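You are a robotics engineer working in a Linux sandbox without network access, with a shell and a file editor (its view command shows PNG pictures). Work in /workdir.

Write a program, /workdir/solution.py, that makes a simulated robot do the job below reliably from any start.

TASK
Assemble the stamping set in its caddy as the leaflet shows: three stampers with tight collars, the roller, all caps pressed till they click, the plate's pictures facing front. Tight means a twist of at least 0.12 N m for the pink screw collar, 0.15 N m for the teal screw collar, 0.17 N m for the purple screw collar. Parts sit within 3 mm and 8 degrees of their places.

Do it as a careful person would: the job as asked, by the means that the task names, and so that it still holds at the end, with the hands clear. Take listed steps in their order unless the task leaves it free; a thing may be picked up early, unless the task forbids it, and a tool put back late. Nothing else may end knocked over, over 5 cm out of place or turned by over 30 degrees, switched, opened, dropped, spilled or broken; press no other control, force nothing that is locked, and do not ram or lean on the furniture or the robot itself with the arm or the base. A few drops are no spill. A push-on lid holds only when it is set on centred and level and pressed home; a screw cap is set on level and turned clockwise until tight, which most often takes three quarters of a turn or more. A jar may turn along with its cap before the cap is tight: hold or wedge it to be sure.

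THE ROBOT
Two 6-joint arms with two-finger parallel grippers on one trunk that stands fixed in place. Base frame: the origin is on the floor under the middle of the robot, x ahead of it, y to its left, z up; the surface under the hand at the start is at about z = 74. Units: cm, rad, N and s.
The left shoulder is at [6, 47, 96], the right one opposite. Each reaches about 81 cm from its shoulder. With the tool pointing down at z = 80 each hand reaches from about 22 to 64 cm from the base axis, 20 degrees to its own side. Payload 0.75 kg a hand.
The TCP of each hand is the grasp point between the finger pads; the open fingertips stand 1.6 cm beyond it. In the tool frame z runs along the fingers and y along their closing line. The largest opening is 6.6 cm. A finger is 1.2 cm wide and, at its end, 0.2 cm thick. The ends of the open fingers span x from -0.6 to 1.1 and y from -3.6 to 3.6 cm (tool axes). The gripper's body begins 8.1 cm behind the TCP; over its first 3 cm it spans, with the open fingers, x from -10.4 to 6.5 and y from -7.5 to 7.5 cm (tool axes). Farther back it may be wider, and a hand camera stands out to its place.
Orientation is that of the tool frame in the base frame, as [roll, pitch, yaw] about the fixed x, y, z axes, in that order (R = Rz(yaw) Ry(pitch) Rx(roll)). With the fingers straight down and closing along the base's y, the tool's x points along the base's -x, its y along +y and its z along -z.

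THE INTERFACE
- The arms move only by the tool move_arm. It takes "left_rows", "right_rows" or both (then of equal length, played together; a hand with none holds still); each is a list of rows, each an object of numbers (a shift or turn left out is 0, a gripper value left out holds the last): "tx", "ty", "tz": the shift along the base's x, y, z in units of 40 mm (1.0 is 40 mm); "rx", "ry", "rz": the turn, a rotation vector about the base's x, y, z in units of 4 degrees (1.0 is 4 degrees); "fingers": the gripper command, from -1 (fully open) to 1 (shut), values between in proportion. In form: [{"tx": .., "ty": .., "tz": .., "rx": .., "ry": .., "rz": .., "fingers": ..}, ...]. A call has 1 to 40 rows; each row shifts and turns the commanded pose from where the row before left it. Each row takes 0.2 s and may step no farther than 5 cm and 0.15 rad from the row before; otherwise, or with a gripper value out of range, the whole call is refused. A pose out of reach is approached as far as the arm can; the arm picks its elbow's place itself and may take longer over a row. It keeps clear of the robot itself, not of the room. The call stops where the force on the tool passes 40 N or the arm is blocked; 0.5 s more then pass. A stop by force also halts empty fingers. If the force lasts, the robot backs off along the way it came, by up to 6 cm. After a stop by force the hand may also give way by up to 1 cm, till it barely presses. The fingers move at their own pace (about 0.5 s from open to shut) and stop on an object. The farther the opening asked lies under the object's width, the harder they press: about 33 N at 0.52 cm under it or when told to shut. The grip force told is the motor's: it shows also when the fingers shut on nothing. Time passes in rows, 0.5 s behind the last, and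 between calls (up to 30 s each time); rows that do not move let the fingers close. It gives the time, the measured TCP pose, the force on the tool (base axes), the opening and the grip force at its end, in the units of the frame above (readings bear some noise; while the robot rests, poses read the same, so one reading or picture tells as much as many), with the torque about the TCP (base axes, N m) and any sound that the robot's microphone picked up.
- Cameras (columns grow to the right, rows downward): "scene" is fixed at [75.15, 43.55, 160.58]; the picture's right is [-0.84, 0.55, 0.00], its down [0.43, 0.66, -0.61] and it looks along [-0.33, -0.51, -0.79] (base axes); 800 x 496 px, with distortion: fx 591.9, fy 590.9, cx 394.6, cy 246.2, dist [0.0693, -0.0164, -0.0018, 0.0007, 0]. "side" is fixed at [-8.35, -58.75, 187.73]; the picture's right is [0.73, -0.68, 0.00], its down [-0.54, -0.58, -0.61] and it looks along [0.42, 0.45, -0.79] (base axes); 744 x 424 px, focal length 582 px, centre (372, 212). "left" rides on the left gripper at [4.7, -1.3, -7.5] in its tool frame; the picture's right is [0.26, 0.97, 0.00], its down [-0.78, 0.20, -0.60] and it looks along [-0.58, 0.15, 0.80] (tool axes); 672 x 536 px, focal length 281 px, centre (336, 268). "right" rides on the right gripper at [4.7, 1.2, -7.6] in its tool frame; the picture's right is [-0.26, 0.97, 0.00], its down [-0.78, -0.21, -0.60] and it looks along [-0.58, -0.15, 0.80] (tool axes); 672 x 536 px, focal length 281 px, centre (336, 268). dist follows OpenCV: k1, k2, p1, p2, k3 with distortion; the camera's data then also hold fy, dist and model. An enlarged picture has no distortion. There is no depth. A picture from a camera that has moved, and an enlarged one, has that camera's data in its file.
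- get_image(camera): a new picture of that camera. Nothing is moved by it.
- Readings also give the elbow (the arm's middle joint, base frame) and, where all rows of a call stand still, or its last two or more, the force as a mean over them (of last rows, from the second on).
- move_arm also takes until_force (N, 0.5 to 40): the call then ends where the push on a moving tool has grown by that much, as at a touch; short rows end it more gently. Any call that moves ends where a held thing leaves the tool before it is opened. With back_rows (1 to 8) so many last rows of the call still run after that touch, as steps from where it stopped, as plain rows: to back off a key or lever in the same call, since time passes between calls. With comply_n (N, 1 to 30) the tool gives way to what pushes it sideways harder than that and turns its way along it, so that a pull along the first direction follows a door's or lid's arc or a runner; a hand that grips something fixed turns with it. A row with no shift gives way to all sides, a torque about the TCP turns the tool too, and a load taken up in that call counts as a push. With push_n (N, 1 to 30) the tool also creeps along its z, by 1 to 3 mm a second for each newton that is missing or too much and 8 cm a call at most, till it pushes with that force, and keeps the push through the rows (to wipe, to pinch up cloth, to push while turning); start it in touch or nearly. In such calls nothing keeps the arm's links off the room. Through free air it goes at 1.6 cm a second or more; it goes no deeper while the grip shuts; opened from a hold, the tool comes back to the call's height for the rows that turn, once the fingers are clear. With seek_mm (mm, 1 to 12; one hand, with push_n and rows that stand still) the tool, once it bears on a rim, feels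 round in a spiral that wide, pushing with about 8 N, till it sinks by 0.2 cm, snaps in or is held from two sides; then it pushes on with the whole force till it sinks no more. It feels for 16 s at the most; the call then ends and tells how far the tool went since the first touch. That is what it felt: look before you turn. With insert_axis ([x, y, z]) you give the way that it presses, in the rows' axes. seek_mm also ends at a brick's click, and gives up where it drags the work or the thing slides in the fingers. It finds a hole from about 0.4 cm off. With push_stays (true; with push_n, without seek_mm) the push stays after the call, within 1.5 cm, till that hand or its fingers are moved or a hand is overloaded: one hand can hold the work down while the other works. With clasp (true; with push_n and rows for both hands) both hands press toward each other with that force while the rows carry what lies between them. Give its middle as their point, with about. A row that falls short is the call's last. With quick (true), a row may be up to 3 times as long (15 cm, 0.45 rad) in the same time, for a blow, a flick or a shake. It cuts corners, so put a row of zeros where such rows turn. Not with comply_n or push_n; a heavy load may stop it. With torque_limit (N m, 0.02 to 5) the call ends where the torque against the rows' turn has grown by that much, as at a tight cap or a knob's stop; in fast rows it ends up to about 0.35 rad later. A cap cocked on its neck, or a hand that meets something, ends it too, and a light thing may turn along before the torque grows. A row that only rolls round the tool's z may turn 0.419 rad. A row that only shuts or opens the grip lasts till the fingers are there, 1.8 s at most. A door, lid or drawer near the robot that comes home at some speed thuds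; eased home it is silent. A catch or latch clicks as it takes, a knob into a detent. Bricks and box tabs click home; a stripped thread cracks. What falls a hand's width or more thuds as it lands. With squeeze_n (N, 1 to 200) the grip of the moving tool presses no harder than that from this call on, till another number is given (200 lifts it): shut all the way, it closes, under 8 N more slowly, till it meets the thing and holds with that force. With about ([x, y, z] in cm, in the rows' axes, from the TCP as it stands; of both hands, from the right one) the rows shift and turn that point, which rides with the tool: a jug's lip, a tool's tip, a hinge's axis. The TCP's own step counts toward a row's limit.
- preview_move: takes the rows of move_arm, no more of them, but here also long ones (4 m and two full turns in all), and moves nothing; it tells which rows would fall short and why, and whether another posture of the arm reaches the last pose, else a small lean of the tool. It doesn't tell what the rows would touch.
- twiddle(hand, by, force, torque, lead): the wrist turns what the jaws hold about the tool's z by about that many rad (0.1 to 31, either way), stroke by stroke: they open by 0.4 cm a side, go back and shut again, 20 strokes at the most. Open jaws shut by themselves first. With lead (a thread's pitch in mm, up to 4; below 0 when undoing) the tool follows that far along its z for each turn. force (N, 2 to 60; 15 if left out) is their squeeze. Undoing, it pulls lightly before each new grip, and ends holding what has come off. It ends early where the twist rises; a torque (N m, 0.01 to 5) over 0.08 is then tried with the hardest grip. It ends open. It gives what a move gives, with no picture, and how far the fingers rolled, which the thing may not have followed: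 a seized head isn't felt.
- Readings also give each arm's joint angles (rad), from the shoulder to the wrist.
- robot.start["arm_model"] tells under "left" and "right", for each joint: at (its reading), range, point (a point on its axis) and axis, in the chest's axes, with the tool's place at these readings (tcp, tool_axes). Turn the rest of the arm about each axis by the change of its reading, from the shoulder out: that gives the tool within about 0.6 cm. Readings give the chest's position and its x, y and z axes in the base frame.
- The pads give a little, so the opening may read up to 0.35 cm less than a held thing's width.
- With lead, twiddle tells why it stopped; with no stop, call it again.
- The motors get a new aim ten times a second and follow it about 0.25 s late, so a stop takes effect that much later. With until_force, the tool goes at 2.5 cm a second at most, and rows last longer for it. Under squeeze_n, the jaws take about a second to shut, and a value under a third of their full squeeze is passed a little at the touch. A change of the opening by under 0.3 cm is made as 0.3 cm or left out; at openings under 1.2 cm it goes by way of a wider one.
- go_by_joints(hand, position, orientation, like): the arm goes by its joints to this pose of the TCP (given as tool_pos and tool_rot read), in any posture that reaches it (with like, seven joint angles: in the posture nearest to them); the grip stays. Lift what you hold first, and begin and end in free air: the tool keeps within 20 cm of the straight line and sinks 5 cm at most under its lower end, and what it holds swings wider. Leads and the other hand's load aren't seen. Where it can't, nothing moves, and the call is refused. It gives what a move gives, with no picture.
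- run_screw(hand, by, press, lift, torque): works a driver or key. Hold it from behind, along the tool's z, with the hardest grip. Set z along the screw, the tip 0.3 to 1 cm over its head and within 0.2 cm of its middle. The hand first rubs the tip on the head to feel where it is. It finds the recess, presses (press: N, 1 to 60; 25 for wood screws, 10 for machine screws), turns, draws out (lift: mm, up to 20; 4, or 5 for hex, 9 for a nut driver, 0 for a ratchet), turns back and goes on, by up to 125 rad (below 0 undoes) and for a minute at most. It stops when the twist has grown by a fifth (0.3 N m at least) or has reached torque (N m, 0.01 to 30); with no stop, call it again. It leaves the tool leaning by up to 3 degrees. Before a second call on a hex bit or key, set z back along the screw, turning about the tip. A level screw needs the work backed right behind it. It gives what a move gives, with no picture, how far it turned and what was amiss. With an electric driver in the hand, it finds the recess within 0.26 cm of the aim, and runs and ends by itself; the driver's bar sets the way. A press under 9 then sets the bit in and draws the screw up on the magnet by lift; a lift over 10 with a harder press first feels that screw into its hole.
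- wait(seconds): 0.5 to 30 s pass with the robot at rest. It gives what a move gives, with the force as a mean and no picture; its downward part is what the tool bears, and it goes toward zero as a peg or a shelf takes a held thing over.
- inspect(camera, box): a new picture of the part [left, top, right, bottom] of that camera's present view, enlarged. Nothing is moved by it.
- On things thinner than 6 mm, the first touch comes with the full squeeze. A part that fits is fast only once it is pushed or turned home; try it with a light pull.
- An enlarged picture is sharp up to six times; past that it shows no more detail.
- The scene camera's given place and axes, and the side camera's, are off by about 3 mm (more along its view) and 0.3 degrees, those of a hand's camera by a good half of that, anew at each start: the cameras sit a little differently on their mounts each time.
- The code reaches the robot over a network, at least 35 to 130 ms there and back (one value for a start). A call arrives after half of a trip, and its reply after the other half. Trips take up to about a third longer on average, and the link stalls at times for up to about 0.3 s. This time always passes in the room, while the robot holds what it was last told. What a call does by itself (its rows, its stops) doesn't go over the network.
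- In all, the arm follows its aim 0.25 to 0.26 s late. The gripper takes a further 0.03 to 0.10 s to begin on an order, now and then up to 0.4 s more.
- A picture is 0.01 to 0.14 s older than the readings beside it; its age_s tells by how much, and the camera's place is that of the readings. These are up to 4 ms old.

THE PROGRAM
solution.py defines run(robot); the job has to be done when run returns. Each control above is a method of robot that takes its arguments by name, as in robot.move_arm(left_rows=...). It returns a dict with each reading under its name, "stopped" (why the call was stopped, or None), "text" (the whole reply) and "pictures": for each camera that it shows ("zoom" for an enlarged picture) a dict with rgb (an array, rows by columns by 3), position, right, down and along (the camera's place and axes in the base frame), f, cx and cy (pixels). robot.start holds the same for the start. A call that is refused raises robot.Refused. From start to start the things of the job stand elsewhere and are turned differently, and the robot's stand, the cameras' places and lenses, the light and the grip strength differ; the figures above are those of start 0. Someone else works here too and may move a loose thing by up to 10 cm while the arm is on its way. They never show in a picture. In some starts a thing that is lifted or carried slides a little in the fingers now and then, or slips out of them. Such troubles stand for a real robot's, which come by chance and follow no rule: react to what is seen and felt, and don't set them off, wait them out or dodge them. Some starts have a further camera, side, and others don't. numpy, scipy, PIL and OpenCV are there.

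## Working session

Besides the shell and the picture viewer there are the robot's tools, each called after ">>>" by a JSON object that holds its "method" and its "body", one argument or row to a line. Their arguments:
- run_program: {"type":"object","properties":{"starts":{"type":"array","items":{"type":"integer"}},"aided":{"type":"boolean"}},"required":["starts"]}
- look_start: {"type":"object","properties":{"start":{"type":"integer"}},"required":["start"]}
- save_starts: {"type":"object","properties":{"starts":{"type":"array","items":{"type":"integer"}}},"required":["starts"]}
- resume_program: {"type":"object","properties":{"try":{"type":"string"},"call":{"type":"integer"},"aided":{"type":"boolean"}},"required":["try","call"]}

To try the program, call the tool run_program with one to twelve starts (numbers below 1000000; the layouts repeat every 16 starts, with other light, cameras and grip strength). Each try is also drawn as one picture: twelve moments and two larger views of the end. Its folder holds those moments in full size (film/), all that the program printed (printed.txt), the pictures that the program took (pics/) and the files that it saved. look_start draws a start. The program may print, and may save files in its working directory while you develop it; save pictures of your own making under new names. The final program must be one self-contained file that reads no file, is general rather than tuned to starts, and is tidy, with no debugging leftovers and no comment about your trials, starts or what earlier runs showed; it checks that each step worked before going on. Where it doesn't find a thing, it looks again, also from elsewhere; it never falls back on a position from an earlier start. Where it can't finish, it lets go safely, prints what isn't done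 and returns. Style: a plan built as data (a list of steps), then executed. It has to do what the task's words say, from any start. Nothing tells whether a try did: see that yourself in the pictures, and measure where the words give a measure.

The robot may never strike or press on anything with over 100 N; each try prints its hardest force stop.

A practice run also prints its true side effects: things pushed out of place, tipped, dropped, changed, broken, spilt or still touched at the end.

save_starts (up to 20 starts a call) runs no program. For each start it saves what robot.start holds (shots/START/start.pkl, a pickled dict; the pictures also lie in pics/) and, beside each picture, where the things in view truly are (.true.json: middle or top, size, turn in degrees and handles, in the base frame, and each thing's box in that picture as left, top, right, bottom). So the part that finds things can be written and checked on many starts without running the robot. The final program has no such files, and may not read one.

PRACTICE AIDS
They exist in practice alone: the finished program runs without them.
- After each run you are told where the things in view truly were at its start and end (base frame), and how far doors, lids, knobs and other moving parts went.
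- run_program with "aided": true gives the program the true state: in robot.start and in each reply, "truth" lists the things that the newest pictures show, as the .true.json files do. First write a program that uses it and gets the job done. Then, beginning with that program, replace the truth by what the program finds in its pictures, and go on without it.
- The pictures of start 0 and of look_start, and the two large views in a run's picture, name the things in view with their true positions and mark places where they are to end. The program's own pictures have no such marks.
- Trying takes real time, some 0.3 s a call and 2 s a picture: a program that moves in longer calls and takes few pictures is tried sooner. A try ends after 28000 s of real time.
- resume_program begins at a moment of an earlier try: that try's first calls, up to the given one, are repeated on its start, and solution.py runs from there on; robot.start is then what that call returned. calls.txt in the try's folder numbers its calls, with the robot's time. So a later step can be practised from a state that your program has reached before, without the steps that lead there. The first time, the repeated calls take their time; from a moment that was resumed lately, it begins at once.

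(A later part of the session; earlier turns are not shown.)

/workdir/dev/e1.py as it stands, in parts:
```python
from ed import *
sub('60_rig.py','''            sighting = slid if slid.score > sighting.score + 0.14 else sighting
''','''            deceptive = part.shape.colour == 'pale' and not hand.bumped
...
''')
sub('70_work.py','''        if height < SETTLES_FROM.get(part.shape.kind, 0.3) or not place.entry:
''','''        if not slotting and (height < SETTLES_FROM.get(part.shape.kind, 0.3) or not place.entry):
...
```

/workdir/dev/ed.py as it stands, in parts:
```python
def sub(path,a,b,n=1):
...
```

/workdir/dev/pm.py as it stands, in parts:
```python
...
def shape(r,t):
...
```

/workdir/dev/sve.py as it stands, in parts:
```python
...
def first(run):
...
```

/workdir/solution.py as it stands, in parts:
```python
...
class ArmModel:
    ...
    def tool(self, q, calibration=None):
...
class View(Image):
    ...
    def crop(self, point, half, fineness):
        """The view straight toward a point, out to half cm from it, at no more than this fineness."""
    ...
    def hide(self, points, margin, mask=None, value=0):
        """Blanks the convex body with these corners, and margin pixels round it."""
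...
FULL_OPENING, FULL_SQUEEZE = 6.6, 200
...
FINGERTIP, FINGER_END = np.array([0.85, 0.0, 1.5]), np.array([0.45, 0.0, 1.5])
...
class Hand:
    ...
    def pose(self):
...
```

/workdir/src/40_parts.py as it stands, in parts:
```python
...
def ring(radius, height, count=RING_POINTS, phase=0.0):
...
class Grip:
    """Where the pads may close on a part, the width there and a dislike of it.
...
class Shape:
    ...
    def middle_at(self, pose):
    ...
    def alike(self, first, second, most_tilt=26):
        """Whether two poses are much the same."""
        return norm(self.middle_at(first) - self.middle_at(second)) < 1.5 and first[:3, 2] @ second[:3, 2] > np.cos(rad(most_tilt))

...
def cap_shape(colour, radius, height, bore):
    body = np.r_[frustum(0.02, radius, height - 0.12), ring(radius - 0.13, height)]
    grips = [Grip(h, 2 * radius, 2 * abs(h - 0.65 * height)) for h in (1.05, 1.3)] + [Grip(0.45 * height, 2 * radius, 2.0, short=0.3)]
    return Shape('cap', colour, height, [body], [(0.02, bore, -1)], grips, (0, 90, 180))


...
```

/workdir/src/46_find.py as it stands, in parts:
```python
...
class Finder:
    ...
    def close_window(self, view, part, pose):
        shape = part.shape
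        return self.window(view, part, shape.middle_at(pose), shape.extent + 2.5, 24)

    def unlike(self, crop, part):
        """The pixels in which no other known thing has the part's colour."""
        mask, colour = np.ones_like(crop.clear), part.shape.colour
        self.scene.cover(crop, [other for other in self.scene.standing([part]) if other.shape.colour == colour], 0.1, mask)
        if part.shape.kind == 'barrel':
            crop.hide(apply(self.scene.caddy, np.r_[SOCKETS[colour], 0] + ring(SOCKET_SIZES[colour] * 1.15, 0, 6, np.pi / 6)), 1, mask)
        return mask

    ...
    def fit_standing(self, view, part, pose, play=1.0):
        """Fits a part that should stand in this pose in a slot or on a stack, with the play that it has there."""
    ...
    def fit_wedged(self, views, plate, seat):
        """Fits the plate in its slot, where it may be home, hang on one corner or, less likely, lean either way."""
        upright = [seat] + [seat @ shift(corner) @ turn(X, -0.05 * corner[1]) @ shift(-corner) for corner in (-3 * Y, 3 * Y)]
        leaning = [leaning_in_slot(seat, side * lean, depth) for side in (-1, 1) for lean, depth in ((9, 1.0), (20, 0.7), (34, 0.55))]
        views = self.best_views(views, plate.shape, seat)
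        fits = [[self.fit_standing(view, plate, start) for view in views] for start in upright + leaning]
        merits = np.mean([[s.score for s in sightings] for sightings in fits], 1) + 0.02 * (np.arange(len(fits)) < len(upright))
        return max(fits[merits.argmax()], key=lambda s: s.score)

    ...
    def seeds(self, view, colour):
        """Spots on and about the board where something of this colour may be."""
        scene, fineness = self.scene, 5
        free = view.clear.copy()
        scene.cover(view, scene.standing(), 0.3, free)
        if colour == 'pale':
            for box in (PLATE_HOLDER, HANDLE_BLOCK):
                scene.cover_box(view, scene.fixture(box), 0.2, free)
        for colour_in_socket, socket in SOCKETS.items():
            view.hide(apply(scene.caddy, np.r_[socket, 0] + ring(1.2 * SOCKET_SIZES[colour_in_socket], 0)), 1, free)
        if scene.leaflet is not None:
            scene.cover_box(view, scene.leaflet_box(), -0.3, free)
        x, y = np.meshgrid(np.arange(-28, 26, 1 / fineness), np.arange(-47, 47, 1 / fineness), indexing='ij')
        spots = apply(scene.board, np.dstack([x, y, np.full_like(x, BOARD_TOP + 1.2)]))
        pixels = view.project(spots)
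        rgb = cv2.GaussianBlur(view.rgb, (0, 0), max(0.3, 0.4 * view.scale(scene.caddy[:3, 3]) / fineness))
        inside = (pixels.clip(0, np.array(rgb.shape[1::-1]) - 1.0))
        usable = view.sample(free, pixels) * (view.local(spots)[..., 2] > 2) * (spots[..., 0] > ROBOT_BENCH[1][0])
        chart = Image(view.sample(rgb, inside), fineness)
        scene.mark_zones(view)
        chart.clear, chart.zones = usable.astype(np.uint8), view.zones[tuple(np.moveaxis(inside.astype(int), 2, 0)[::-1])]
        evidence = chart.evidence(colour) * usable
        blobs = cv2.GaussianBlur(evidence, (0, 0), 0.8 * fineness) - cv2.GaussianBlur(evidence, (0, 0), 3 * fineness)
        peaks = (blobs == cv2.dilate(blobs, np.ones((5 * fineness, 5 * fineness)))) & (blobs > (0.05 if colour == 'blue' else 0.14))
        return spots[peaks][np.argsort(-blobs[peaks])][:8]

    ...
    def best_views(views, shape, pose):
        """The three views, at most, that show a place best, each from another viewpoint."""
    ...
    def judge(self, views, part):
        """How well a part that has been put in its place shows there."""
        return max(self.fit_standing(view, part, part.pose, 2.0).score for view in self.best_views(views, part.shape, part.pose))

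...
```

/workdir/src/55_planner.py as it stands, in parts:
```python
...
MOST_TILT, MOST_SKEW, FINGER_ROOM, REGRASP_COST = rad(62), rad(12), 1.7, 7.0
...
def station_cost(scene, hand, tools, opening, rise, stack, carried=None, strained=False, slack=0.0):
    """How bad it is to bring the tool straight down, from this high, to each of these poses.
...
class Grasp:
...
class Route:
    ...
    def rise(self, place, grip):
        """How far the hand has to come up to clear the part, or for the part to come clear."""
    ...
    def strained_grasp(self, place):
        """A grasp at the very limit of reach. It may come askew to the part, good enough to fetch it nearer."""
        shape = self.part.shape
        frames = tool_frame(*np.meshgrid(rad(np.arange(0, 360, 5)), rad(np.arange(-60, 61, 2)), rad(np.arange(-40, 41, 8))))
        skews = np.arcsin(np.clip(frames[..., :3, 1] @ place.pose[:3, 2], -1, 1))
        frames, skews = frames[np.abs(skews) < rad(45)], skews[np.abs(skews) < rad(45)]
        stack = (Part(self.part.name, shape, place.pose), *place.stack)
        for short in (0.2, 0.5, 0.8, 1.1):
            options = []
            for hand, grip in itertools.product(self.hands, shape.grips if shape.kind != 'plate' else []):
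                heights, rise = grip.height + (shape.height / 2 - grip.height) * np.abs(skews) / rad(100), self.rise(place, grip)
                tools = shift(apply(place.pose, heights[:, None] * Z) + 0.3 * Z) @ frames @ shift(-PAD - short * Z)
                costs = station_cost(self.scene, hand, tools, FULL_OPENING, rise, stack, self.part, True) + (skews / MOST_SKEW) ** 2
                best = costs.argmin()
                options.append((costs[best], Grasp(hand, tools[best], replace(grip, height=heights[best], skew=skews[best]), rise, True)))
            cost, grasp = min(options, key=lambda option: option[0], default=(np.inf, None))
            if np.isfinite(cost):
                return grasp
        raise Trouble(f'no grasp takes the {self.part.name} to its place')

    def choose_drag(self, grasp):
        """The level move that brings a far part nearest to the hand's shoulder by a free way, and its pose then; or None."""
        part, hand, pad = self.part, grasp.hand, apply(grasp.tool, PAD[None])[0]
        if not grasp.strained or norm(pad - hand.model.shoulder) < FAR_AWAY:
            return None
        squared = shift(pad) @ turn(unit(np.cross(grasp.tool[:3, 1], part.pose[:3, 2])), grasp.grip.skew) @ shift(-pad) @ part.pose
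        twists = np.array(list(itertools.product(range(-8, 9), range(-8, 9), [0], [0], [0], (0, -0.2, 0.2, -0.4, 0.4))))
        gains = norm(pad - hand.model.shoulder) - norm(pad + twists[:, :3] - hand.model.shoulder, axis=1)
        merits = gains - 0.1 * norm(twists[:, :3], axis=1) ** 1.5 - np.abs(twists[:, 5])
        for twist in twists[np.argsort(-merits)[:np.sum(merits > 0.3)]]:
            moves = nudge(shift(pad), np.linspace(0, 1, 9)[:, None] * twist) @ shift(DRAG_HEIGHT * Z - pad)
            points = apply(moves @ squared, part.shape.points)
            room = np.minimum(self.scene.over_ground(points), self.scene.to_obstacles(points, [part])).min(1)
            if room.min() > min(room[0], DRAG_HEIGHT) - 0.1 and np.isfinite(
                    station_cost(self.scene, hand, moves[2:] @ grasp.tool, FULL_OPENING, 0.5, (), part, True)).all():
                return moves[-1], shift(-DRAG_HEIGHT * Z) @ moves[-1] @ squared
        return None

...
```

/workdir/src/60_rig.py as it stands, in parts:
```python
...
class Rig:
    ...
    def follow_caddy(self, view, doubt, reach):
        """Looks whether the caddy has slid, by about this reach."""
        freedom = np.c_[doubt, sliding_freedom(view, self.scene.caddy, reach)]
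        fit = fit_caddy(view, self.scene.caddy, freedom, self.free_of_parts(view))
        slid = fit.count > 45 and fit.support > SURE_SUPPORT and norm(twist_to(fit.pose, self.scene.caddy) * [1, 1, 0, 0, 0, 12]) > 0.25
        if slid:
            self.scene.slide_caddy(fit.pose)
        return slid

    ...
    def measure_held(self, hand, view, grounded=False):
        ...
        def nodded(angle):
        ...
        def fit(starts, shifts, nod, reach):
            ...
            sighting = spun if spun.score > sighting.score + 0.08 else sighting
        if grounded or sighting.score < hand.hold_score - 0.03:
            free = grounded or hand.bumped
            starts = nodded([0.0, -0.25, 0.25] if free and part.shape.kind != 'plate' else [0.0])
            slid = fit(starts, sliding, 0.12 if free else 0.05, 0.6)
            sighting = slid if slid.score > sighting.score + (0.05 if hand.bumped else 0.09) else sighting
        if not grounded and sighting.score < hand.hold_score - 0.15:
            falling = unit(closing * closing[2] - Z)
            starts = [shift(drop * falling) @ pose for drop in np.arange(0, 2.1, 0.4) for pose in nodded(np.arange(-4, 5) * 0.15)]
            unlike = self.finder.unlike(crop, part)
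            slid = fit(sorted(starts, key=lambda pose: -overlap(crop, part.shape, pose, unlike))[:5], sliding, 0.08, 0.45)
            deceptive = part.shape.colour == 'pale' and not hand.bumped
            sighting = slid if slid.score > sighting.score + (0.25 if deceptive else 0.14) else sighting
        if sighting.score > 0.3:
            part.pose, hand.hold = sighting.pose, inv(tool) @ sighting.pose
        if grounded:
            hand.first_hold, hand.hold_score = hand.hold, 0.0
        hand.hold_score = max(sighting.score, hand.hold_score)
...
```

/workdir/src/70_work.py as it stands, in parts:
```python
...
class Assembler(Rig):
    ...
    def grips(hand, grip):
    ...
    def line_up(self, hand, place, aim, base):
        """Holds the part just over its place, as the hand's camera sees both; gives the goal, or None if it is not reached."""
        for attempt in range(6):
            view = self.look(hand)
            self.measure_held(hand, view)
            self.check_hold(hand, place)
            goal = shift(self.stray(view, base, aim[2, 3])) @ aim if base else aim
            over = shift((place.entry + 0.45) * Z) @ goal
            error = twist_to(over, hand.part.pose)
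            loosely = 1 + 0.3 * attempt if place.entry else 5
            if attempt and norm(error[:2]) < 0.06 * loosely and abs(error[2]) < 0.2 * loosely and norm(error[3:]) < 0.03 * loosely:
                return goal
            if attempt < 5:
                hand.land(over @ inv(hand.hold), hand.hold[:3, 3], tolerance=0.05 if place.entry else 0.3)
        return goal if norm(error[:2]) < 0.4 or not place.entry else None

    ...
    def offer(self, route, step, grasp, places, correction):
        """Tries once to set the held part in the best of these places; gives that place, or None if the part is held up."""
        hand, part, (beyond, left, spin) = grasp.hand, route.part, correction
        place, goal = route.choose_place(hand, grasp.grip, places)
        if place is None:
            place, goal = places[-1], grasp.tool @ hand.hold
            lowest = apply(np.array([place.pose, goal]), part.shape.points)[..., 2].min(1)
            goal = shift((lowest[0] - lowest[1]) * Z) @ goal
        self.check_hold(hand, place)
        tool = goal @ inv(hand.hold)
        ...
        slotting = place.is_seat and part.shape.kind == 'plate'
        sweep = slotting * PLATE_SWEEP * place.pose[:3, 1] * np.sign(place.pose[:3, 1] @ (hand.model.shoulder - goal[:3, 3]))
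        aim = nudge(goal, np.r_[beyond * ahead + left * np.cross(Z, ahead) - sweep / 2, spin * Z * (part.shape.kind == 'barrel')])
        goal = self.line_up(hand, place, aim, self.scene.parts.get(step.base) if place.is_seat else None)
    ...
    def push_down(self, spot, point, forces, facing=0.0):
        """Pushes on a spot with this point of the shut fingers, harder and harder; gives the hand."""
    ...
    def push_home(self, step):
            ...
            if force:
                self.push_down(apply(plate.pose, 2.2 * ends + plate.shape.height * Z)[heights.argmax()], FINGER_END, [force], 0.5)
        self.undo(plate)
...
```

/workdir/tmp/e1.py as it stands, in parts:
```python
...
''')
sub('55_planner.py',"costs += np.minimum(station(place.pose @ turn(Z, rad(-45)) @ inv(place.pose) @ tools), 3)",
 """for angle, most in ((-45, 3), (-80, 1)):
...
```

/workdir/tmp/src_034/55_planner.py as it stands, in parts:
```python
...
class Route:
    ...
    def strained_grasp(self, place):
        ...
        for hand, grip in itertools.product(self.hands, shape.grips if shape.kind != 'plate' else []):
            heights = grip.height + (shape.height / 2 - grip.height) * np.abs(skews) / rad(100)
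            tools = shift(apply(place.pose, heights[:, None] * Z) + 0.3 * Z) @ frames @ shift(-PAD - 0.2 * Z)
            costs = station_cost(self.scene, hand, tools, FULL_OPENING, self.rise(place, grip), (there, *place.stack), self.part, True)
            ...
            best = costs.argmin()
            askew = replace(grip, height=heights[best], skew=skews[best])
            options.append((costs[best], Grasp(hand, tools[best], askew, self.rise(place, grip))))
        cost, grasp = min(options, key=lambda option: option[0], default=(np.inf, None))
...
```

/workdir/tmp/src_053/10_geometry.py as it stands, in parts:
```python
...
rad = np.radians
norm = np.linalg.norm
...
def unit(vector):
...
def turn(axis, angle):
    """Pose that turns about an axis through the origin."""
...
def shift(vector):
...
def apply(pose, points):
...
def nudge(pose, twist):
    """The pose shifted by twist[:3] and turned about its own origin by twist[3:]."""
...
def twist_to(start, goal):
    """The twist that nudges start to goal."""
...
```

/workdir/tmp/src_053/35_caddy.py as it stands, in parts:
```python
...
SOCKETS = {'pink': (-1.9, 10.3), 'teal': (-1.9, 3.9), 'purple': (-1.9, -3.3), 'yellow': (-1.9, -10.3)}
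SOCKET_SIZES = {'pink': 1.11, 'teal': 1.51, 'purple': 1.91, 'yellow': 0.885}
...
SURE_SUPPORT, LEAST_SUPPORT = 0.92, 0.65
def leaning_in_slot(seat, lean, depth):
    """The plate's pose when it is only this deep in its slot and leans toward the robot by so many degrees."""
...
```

```bash
cd /workdir/dev && python - <<'E'
from ed import *
sub('40_parts.py',"        return norm(self.middle_at(first) - self.middle_at(second)) < 1.5 and first[:3, 2] @ second[:3, 2] > np.cos(rad(most_tilt))",
"        near = norm(self.middle_at(first) - self.middle_at(second)) < 1.5\n        return near and first[:3, 2] @ second[:3, 2] > np.cos(rad(most_tilt))")
sub('40_parts.py',"    grips = [Grip(h, 2 * radius, 2 * abs(h - 0.65 * height)) for h in (1.05, 1.3)] + [Grip(0.45 * height, 2 * radius, 2.0, short=0.3)]",
"    grips = [Grip(h, 2 * radius, 2 * abs(h - 0.65 * height)) for h in (1.05, 1.3)]\n    grips.append(Grip(0.45 * height, 2 * radius, 2.0, short=0.3))")
sub('46_find.py',"            crop.hide(apply(self.scene.caddy, np.r_[SOCKETS[colour], 0] + ring(SOCKET_SIZES[colour] * 1.15, 0, 6, np.pi / 6)), 1, mask)",
"            socket = np.r_[SOCKETS[colour], 0] + ring(SOCKET_SIZES[colour] * 1.15, 0, 6, np.pi / 6)\n            crop.hide(apply(self.scene.caddy, socket), 1, mask)")
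sub('46_find.py',"""        shape = part.shape
        straight = self.fit_wedged([view], part, berth) if shape.kind == 'plate' and part.tumbled else self.fit_standing(view, part, berth)""",
"""        shape, may_hang = part.shape, part.shape.kind == 'plate' and part.tumbled
        straight = self.fit_wedged([view], part, berth) if may_hang else self.fit_standing(view, part, berth)""")
sub('46_find.py',"        leaning = [leaning_in_slot(seat, side * lean, depth) for side in (-1, 1) for lean, depth in ((9, 1.0), (20, 0.7), (34, 0.55))]",
"        leaning = [leaning_in_slot(seat, side * lean, depth)\n                   for side in (-1, 1) for lean, depth in ((9, 1.0), (20, 0.7), (34, 0.55))]")
sub('46_find.py',"        peaks = (blobs == cv2.dilate(blobs, np.ones((5 * fineness, 5 * fineness)))) & (blobs > (0.05 if colour == 'blue' else 0.14))",
"        least = 0.05 if colour == 'blue' else 0.14\n        peaks = (blobs == cv2.dilate(blobs, np.ones((5 * fineness, 5 * fineness)))) & (blobs > least)")
sub('46_find.py',"        return max(self.fit_standing(view, part, part.pose, 2.0).score for view in self.best_views(views, part.shape, part.pose))",
"        views = self.best_views(views, part.shape, part.pose)\n        return max(self.fit_standing(view, part, part.pose, 2.0).score for view in views)")
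sub('55_planner.py',"                heights, rise = grip.height + (shape.height / 2 - grip.height) * np.abs(skews) / rad(100), self.rise(place, grip)",
"                heights = grip.height + (shape.height / 2 - grip.height) * np.abs(skews) / rad(100)\n                rise = self.rise(place, grip)")
sub('55_planner.py',"                costs = station_cost(self.scene, hand, tools, FULL_OPENING, rise, stack, self.part, True) + (skews / MOST_SKEW) ** 2\n",
"                costs = station_cost(self.scene, hand, tools, FULL_OPENING, rise, stack, self.part, strained=True)\n                costs += (skews / MOST_SKEW) ** 2\n")
sub('55_planner.py',"                options.append((costs[best], Grasp(hand, tools[best], replace(grip, height=heights[best], skew=skews[best]), rise, True)))",
"                askew = replace(grip, height=heights[best], skew=skews[best])\n                options.append((costs[best], Grasp(hand, tools[best], askew, rise, strained=True)))")
sub('55_planner.py',"        squared = shift(pad) @ turn(unit(np.cross(grasp.tool[:3, 1], part.pose[:3, 2])), grasp.grip.skew) @ shift(-pad) @ part.pose",
"        hinge = unit(np.cross(grasp.tool[:3, 1], part.pose[:3, 2]))\n        squared = shift(pad) @ turn(hinge, grasp.grip.skew) @ shift(-pad) @ part.pose")
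sub('60_rig.py',"        slid = fit.count > 45 and fit.support > SURE_SUPPORT and norm(twist_to(fit.pose, self.scene.caddy) * [1, 1, 0, 0, 0, 12]) > 0.25",
"        moved = norm(twist_to(fit.pose, self.scene.caddy) * [1, 1, 0, 0, 0, 12])\n        slid = fit.count > 45 and fit.support > SURE_SUPPORT and moved > 0.25")
sub('60_rig.py',"            starts = [shift(drop * falling) @ pose for drop in np.arange(0, 2.1, 0.4) for pose in nodded(np.arange(-4, 5) * 0.15)]",
"            starts = [shift(drop * falling) @ pose\n                      for drop in np.arange(0, 2.1, 0.4) for pose in nodded(np.arange(-4, 5) * 0.15)]")
sub('70_work.py',"            if attempt and norm(error[:2]) < 0.06 * loosely and abs(error[2]) < 0.2 * loosely and norm(error[3:]) < 0.03 * loosely:",
"            if attempt and max(norm(error[:2]) / 0.06, abs(error[2]) / 0.2, norm(error[3:]) / 0.03) < loosely:")
sub('70_work.py',"        aim = nudge(goal, np.r_[beyond * ahead + left * np.cross(Z, ahead) - sweep / 2, spin * Z * (part.shape.kind == 'barrel')])",
"        offset = beyond * ahead + left * np.cross(Z, ahead) - sweep / 2\n        aim = nudge(goal, np.r_[offset, spin * Z * (part.shape.kind == 'barrel')])")
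sub('70_work.py',"                self.push_down(apply(plate.pose, 2.2 * ends + plate.shape.height * Z)[heights.argmax()], FINGER_END, [force], 0.5)",
"                corners = apply(plate.pose, 2.2 * ends + plate.shape.height * Z)\n                self.push_down(corners[heights.argmax()], FINGER_END, [force], 0.5)")
E
cd .. && python build.py final && python dev/unused.py; python -c "import ast;ast.parse(open('solution.py').read())"; cat src/10_geometry.py src/40_parts.py; sed -n 1,58p src/35_caddy.py
```

```text
128 9
['    """A fitted pose, how well it explains the picture in all, and the share of its edges that showed."""']
"""Assembles the stamping set in its caddy.

Lengths are in cm, angles in rad, forces in N. A pose is a 4 x 4 matrix.
"""
import itertools
from collections import Counter
from contextlib import contextmanager, suppress
from dataclasses import dataclass, field, replace
from functools import partial

import cv2
import numpy as np
from scipy.optimize import least_squares
from scipy.spatial.transform import Rotation

# ---------------------------------------------------------------- geometry

X, Y, Z = np.eye(3)
DOWN = np.diag([-1.0, 1.0, -1.0, 1.0])
rad = np.radians
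norm = np.linalg.norm
inv = np.linalg.inv


def unit(vector):
    return vector / np.maximum(norm(vector, axis=-1, keepdims=True), 1e-12)


def make_pose(position, rotation=np.eye(3)):
    position, rotation = np.asarray(position, float), np.asarray(rotation, float)
    pose = np.zeros(np.broadcast_shapes(position.shape[:-1], rotation.shape[:-2]) + (4, 4))
    pose[..., :3, :3], pose[..., :3, 3], pose[..., 3, 3] = rotation, position, 1.0
    return pose


def rotation_of(vector):
    vector = np.asarray(vector, float)
    return Rotation.from_rotvec(vector.reshape(-1, 3)).as_matrix().reshape(vector.shape + (3,))


def turn(axis, angle):
    """Pose that turns about an axis through the origin."""
    return make_pose(np.zeros(3), rotation_of(np.asarray(angle, float)[..., None] * axis))


def shift(vector):
    return make_pose(vector)


def apply(pose, points):
    return points @ np.swapaxes(pose[..., :3, :3], -1, -2) + pose[..., None, :3, 3]


def nudge(pose, twist):
    """The pose shifted by twist[:3] and turned about its own origin by twist[3:]."""
    twist = np.asarray(twist, float)
    return make_pose(pose[..., :3, 3] + twist[..., :3], rotation_of(twist[..., 3:]) @ pose[..., :3, :3])


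def twist_to(start, goal):
    """The twist that nudges start to goal."""
    change = goal[..., :3, :3] @ np.swapaxes(start[..., :3, :3], -1, -2)
    turned = Rotation.from_matrix(change.reshape(-1, 3, 3)).as_rotvec().reshape(change.shape[:-1])
    return np.concatenate([goal[..., :3, 3] - start[..., :3, 3], turned], -1)


def angle_between(a, b):
    return np.arccos(np.clip((unit(a) * unit(b)).sum(-1), -1, 1))


def heading(vector):
    return np.arctan2(vector[..., 1], vector[..., 0])


def compass(angle):
    """Level unit vectors with these headings."""
    return np.stack([np.cos(angle), np.sin(angle), np.zeros_like(angle)], -1)


def wrap(angle, period=2 * np.pi):
    return (angle + period / 2) % period - period / 2


def set_upright(pose):
    """The rotation about the vertical that is nearest to the pose's."""
    return turn(Z, heading(pose[:3, 0]))[:3, :3]


def tool_frame(azimuth, tilt, roll=0.0):
    """Tool leaning by tilt from straight down, its fingers toward the azimuth."""
    return turn(Z, azimuth) @ turn(Y, -np.asarray(tilt)) @ DOWN @ turn(Z, roll)


class Trouble(Exception):
    """A step did not work out; the scene has to be looked at again."""


class Stopped(Trouble):
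    """The robot has broken off a move."""


# A picture that makes no sense may also upset the fitting.
SETBACKS = (Trouble, ValueError, ArithmeticError, LookupError, cv2.error)


# ---------------------------------------------------------------- the parts
# A part's frame lies in the middle of its underside, z along its axis.

RING_POINTS = 48


def ring(radius, height, count=RING_POINTS, phase=0.0):
    return radius * compass(phase + np.arange(count) * 2 * np.pi / count) + height * Z


def frustum(low, low_radius, high, high_radius=None):
    return np.r_[ring(low_radius, low), ring(low_radius if high_radius is None else high_radius, high)]


@dataclass
class Grip:
    """Where the pads may close on a part, the width there and a dislike of it.

    The pads' middle may lie aside along the part's y, or stay short of its axis; they may come askew.
    """
    height: float
    width: float
    cost: float = 0.0
    aside: float = 0.0
    short: float = 0.0
    skew: float = 0.0


@dataclass
class Shape:
    """A stack of convex pieces, from the bottom up.

    Rims (height, radius, which way they face) show inside its outline; rests are the tilts,
    in degrees, at which it stays put on a table; symmetry is the least spin that changes nothing.
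    """
    kind: str
    colour: str
    height: float
    pieces: list
    rims: list
    grips: list
    rests: tuple
    symmetry: float = 0.0
    bore: float = 0.0

    def __post_init__(self):
        self.points = np.concatenate(self.pieces)
        self.radius = norm(self.points[:, :2], axis=1).max()
        self.middle, self.extent = Z * self.height / 2, np.hypot(self.radius, self.height / 2)
        self.spans = np.array([(p[:, 2].min(), p[:, 2].max(), norm(p[:, :2], axis=1).max()) for p in self.pieces])

    def middle_at(self, pose):
        return pose[..., :3, 3] + pose[..., :3, 2] * self.height / 2

    def alike(self, first, second, most_tilt=26):
        """Whether two poses are much the same."""
        near = norm(self.middle_at(first) - self.middle_at(second)) < 1.5
        return near and first[:3, 2] @ second[:3, 2] > np.cos(rad(most_tilt))

    def sits_in(self, berth, pose):
        """Whether the part is in a berth, however askew."""
        return self.alike(berth, pose, 40)

    def carry_along(self, tool, before, after):
        """A tool pose moved with the part from one measurement to the next; spin about its axis does not count."""
        if self.kind == 'plate':
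            return after @ inv(before) @ tool
        tilting = turn(unit(np.cross(before[:3, 2], after[:3, 2])), angle_between(before[:3, 2], after[:3, 2]))
        return shift(self.middle_at(after)) @ tilting @ shift(-self.middle_at(before)) @ tool

    def resting(self, spot, tilt, yaw):
        """The pose in which it rests on this spot with its top leaning toward the yaw."""
        leaning = turn(Z, yaw) @ turn(Y, tilt) @ shift(-self.middle)
        return shift(spot - apply(leaning, self.points)[:, 2].min() * Z) @ leaning


def barrel_shape(colour, radius):
    corner, waist = (radius - 0.2) / np.cos(np.pi / 6), radius - 0.31
    pieces = [np.r_[ring(corner, 0.07, 6, np.pi / 6), ring(corner, 1.57, 6, np.pi / 6)], frustum(1.57, waist, 2.8),
              frustum(2.8, waist, 3.92, radius), frustum(3.92, radius, 5.1)]
    return Shape('barrel', colour, 5.2, pieces, [(5.1, radius - 0.195, 1)],
                 [Grip(4.4, 2 * radius), Grip(0.9, 2 * radius - 0.2, 4.0)], (0, 87, 180), np.pi / 3)


def jelly_shape(radius):
    body = radius - 0.2
    pieces = [frustum(0.08, radius, 0.79), frustum(0.79, body, 2.08), frustum(2.08, body, 2.33, 0.67 * body),
              frustum(2.33, 0.67 * body, 2.5, 0.1 * body)]
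    return Shape('jelly', 'pale', 2.5, pieces, [(0.79, radius, 1), (0.79, body, 1), (2.08, body, 1)],
                 [Grip(1.93, 2 * body), Grip(1.6, 2 * body, 0.7, short=0.35)], (0, 99, 180))


def collar_shape(colour, radius):
    pieces = [frustum(0.01, radius, 1.11), frustum(1.11, radius - 0.505, 1.57)]
    return Shape('collar', colour, 1.6, pieces, [(1.57, radius - 0.795, 1), (0.01, radius - 0.28, -1)],
                 [Grip(0.95, 2 * radius), Grip(1.1, 2 * radius, 0.5), Grip(0.55, 2 * radius, 2.0, short=0.25)],
                 (0, 90, 180), bore=radius - 0.795)


def cap_shape(colour, radius, height, bore):
    body = np.r_[frustum(0.02, radius, height - 0.12), ring(radius - 0.13, height)]
    grips = [Grip(h, 2 * radius, 2 * abs(h - 0.65 * height)) for h in (1.05, 1.3)]
    grips.append(Grip(0.45 * height, 2 * radius, 2.0, short=0.3))
    return Shape('cap', colour, height, [body], [(0.02, bore, -1)], grips, (0, 90, 180))


def plate_shape():
    """The plate's blue back; the thin, pale picture layer on its front is left out."""
    corners = [ring(0.4, 0, 16)[:, [2, 0, 1]] + [x, y, z]
               for x, y, z in itertools.product((-0.05, 0.1), (-2.6, 2.6), (0.4, 5.6))]
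    return Shape('plate', 'blue', 6.0, [np.concatenate(corners)], [],
                 [Grip(5.2, 0.2, 0.25 * abs(side), side) for side in (-2.0, -0.8, 0.8, 2.0)],
                 (90, 270), 2 * np.pi)


def all_shapes():
    shapes = {}
    for colour, radius in (('pink', 1.3), ('teal', 1.7), ('purple', 2.1)):
        shapes[colour + ' barrel'] = barrel_shape(colour, radius)
        shapes[colour + ' jelly'] = jelly_shape(radius - 0.295)
        shapes[colour + ' collar'] = collar_shape(colour, radius + 0.32)
        shapes[colour + ' cap'] = cap_shape(colour, radius + 0.155, 1.97, radius - 0.1)
    handle = [np.r_[ring(0.75, 0.0), frustum(0.15, 0.895, 5.6)], frustum(5.6, 1.9, 5.9),
              np.r_[frustum(5.9, 0.795, 10.55), ring(0.6, 10.75)], frustum(10.75, 0.39, 11.56)]
    shapes['handle'] = Shape('handle', 'yellow', 11.6, handle, [],
                             [Grip(7.4, 1.6), Grip(8.6, 1.6, 0.5), Grip(3.4, 1.8, 1.0)], (0, 80, 103))
    shapes['roll'] = Shape('roll', 'pale', 4.8, [frustum(0.02, 1.8, 4.78)], [(4.78, 0.95, 1), (0.02, 0.95, -1)],
                           [Grip(2.6, 3.6), Grip(3.6, 3.6, 0.4)], (0, 90), bore=0.95)
    shapes['end cap'] = cap_shape('yellow', 1.495, 1.2, 0.5)
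    shapes['plate'] = plate_shape()
    return shapes


SHAPES = all_shapes()


def outlines(view, shape, pose):
    """Each piece's outline in the picture: its corners in space and in pixels."""
    result = []
    for piece in shape.pieces:
        points = apply(pose, piece)
        pixels = view.project(points)
        order = cv2.convexHull(pixels.astype(np.float32), returnPoints=False)[:, 0]
        result.append((points[order], pixels[order]))
    return result


def depth_inside(corners, pixels):
    """How far the pixels lie inside a convex outline."""
    inward = unit(np.roll(corners, -1, 0) - corners)[:, ::-1] * [-1, 1]
    return (pixels @ inward.T - (corners * inward).sum(1)).min(1)


def part_edges(shape, spacing=3.0):
    """The edge model of a part: its outline and the rims that face the camera."""
    def model(view, pose):
        hulls = outlines(view, shape, pose)
        eye_height = apply(inv(pose), view.eye[None])[0, 2]
        step = max(spacing, view.scale(pose[:3, 3]) * 0.1)
        points, normals, style = [], [], []
        for index, (corners, pixels) in enumerate(hulls):
            sides = np.roll(pixels, -1, 0) - pixels
            run = np.r_[0, np.cumsum(norm(sides, axis=1))]
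            places = np.arange(step / 2, run[-1], step)
            side = np.searchsorted(run, places) - 1
            share = ((places - run[side]) / (run[side + 1] - run[side]))[:, None]
            along = corners[side] * (1 - share) + np.roll(corners, -1, 0)[side] * share
            outward = unit(sides[side])[:, ::-1] * [1, -1]
            beside = view.project(along) + outward
            free = np.ones(len(side), bool)
            for other, (_, outline) in enumerate(hulls):
                if other != index:
                    free &= depth_inside(outline, beside) < -0.3
            points.append(along[free])
            normals.append(outward[free])
            style.append(np.full(free.sum(), OUTLINE))
        for height, radius, facing in shape.rims:
            if (eye_height - height) * facing > 0.3 * norm(view.eye - pose[:3, 3]):
                rim = apply(pose, ring(radius, height, 32))
                outward = rim - apply(pose, height * Z[None])
                points.append(rim)
                normals.append(picture_normals(view, rim, np.cross(pose[:3, 2], outward), outward))
                style.append(np.full(len(rim), CREASE))
        return Edges(np.concatenate(points), np.concatenate(normals), np.concatenate(style), shape.colour)
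    return model


# ---------------------------------------------------------------- the caddy and its board
# The caddy's frame lies in the middle of its top, x away from the robot.

CADDY_HALF, CADDY_HEIGHT, CHAMFER = np.array([5.31, 13.21]), 2.4, 0.23
BOARD_MIDDLE, BOARD_HALF, BOARD_HEIGHT = np.array([-5.0, 0.0]), np.array([14.9, 31.4]), 0.8
SOCKETS = {'pink': (-1.9, 10.3), 'teal': (-1.9, 3.9), 'purple': (-1.9, -3.3), 'yellow': (-1.9, -10.3)}
SOCKET_SIZES = {'pink': 1.11, 'teal': 1.51, 'purple': 1.91, 'yellow': 0.885}
SLOT_MIDDLE, SLOT_HALF, SLOT_DEPTH = np.array([3.7, 0.5]), np.array([0.15, 3.05]), 1.6
TABLE_HEIGHT = 74.0
SURE_SUPPORT, LEAST_SUPPORT = 0.92, 0.65


def leaning_in_slot(seat, lean, depth):
    """The plate's pose when it is only this deep in its slot and leans toward the robot by so many degrees."""
    return seat @ shift((SLOT_DEPTH - depth) * Z) @ turn(Y, -rad(lean))


def side_points(middle, normal, distance, half_length, count):
    """Points along a straight side, each with that side's normal."""
    places = np.linspace(-half_length, half_length, count)[:, None] * np.cross(Z, normal)
    return np.c_[np.r_[middle, 0] + normal * distance + places, np.tile(normal, (count, 1))]


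def rectangle_points(middle, half, corner, spacing):
    sides = []
    for axis, sign in itertools.product((0, 1), (-1, 1)):
        length = half[1 - axis] - corner
        if length > 0:
            sides.append(side_points(middle, sign * np.eye(3)[axis], half[axis], length, int(2 * length / spacing) + 2))
    return np.concatenate(sides)


def caddy_rim():
    """Points on the edges of the caddy's top, and the walls' outward normals."""
    holes = [rectangle_points(SLOT_MIDDLE, SLOT_HALF, 0.2, 0.35),
             *(side_points(SLOT_MIDDLE, end, SLOT_HALF[1], 0.06, 3) for end in (-Y, Y))]
    for colour, middle in SOCKETS.items():
        size = SOCKET_SIZES[colour]
        sides, half, count = (14, 0.0, 1) if colour == 'yellow' else (6, 0.42 * size, 4)
        holes += [side_points(middle, normal, size, half, count)
                  for normal in compass(np.arange(sides) * 2 * np.pi / sides)]
    rim = np.r_[rectangle_points((0, 0), CADDY_HALF, 1.4, 0.6), np.concatenate(holes) * [1, 1, 1, -1, -1, -1]]
    return rim[:, :3], rim[:, 3:]


CADDY_RIM = caddy_rim()
BOARD_RIM = np.split(rectangle_points(BOARD_MIDDLE, BOARD_HALF, 1.4, 1.2), 2, 1)


def picture_normals(view, points, tangents, outward):
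    """Unit normals in the picture of the edges through the points, on their outward side."""
    pixels = view.project(points)
    along = unit(view.project(points + 0.01 * tangents) - pixels)
    normals = along[:, ::-1] * [-1, 1]
    return normals * np.sign(((view.project(points + 0.01 * outward) - pixels) * normals).sum(1))[:, None]


def caddy_edges(view, pose, with_board=False):
```

```bash
cd /workdir && cp solution.py tmp/solution_057.py
```

```text
(no output)
```

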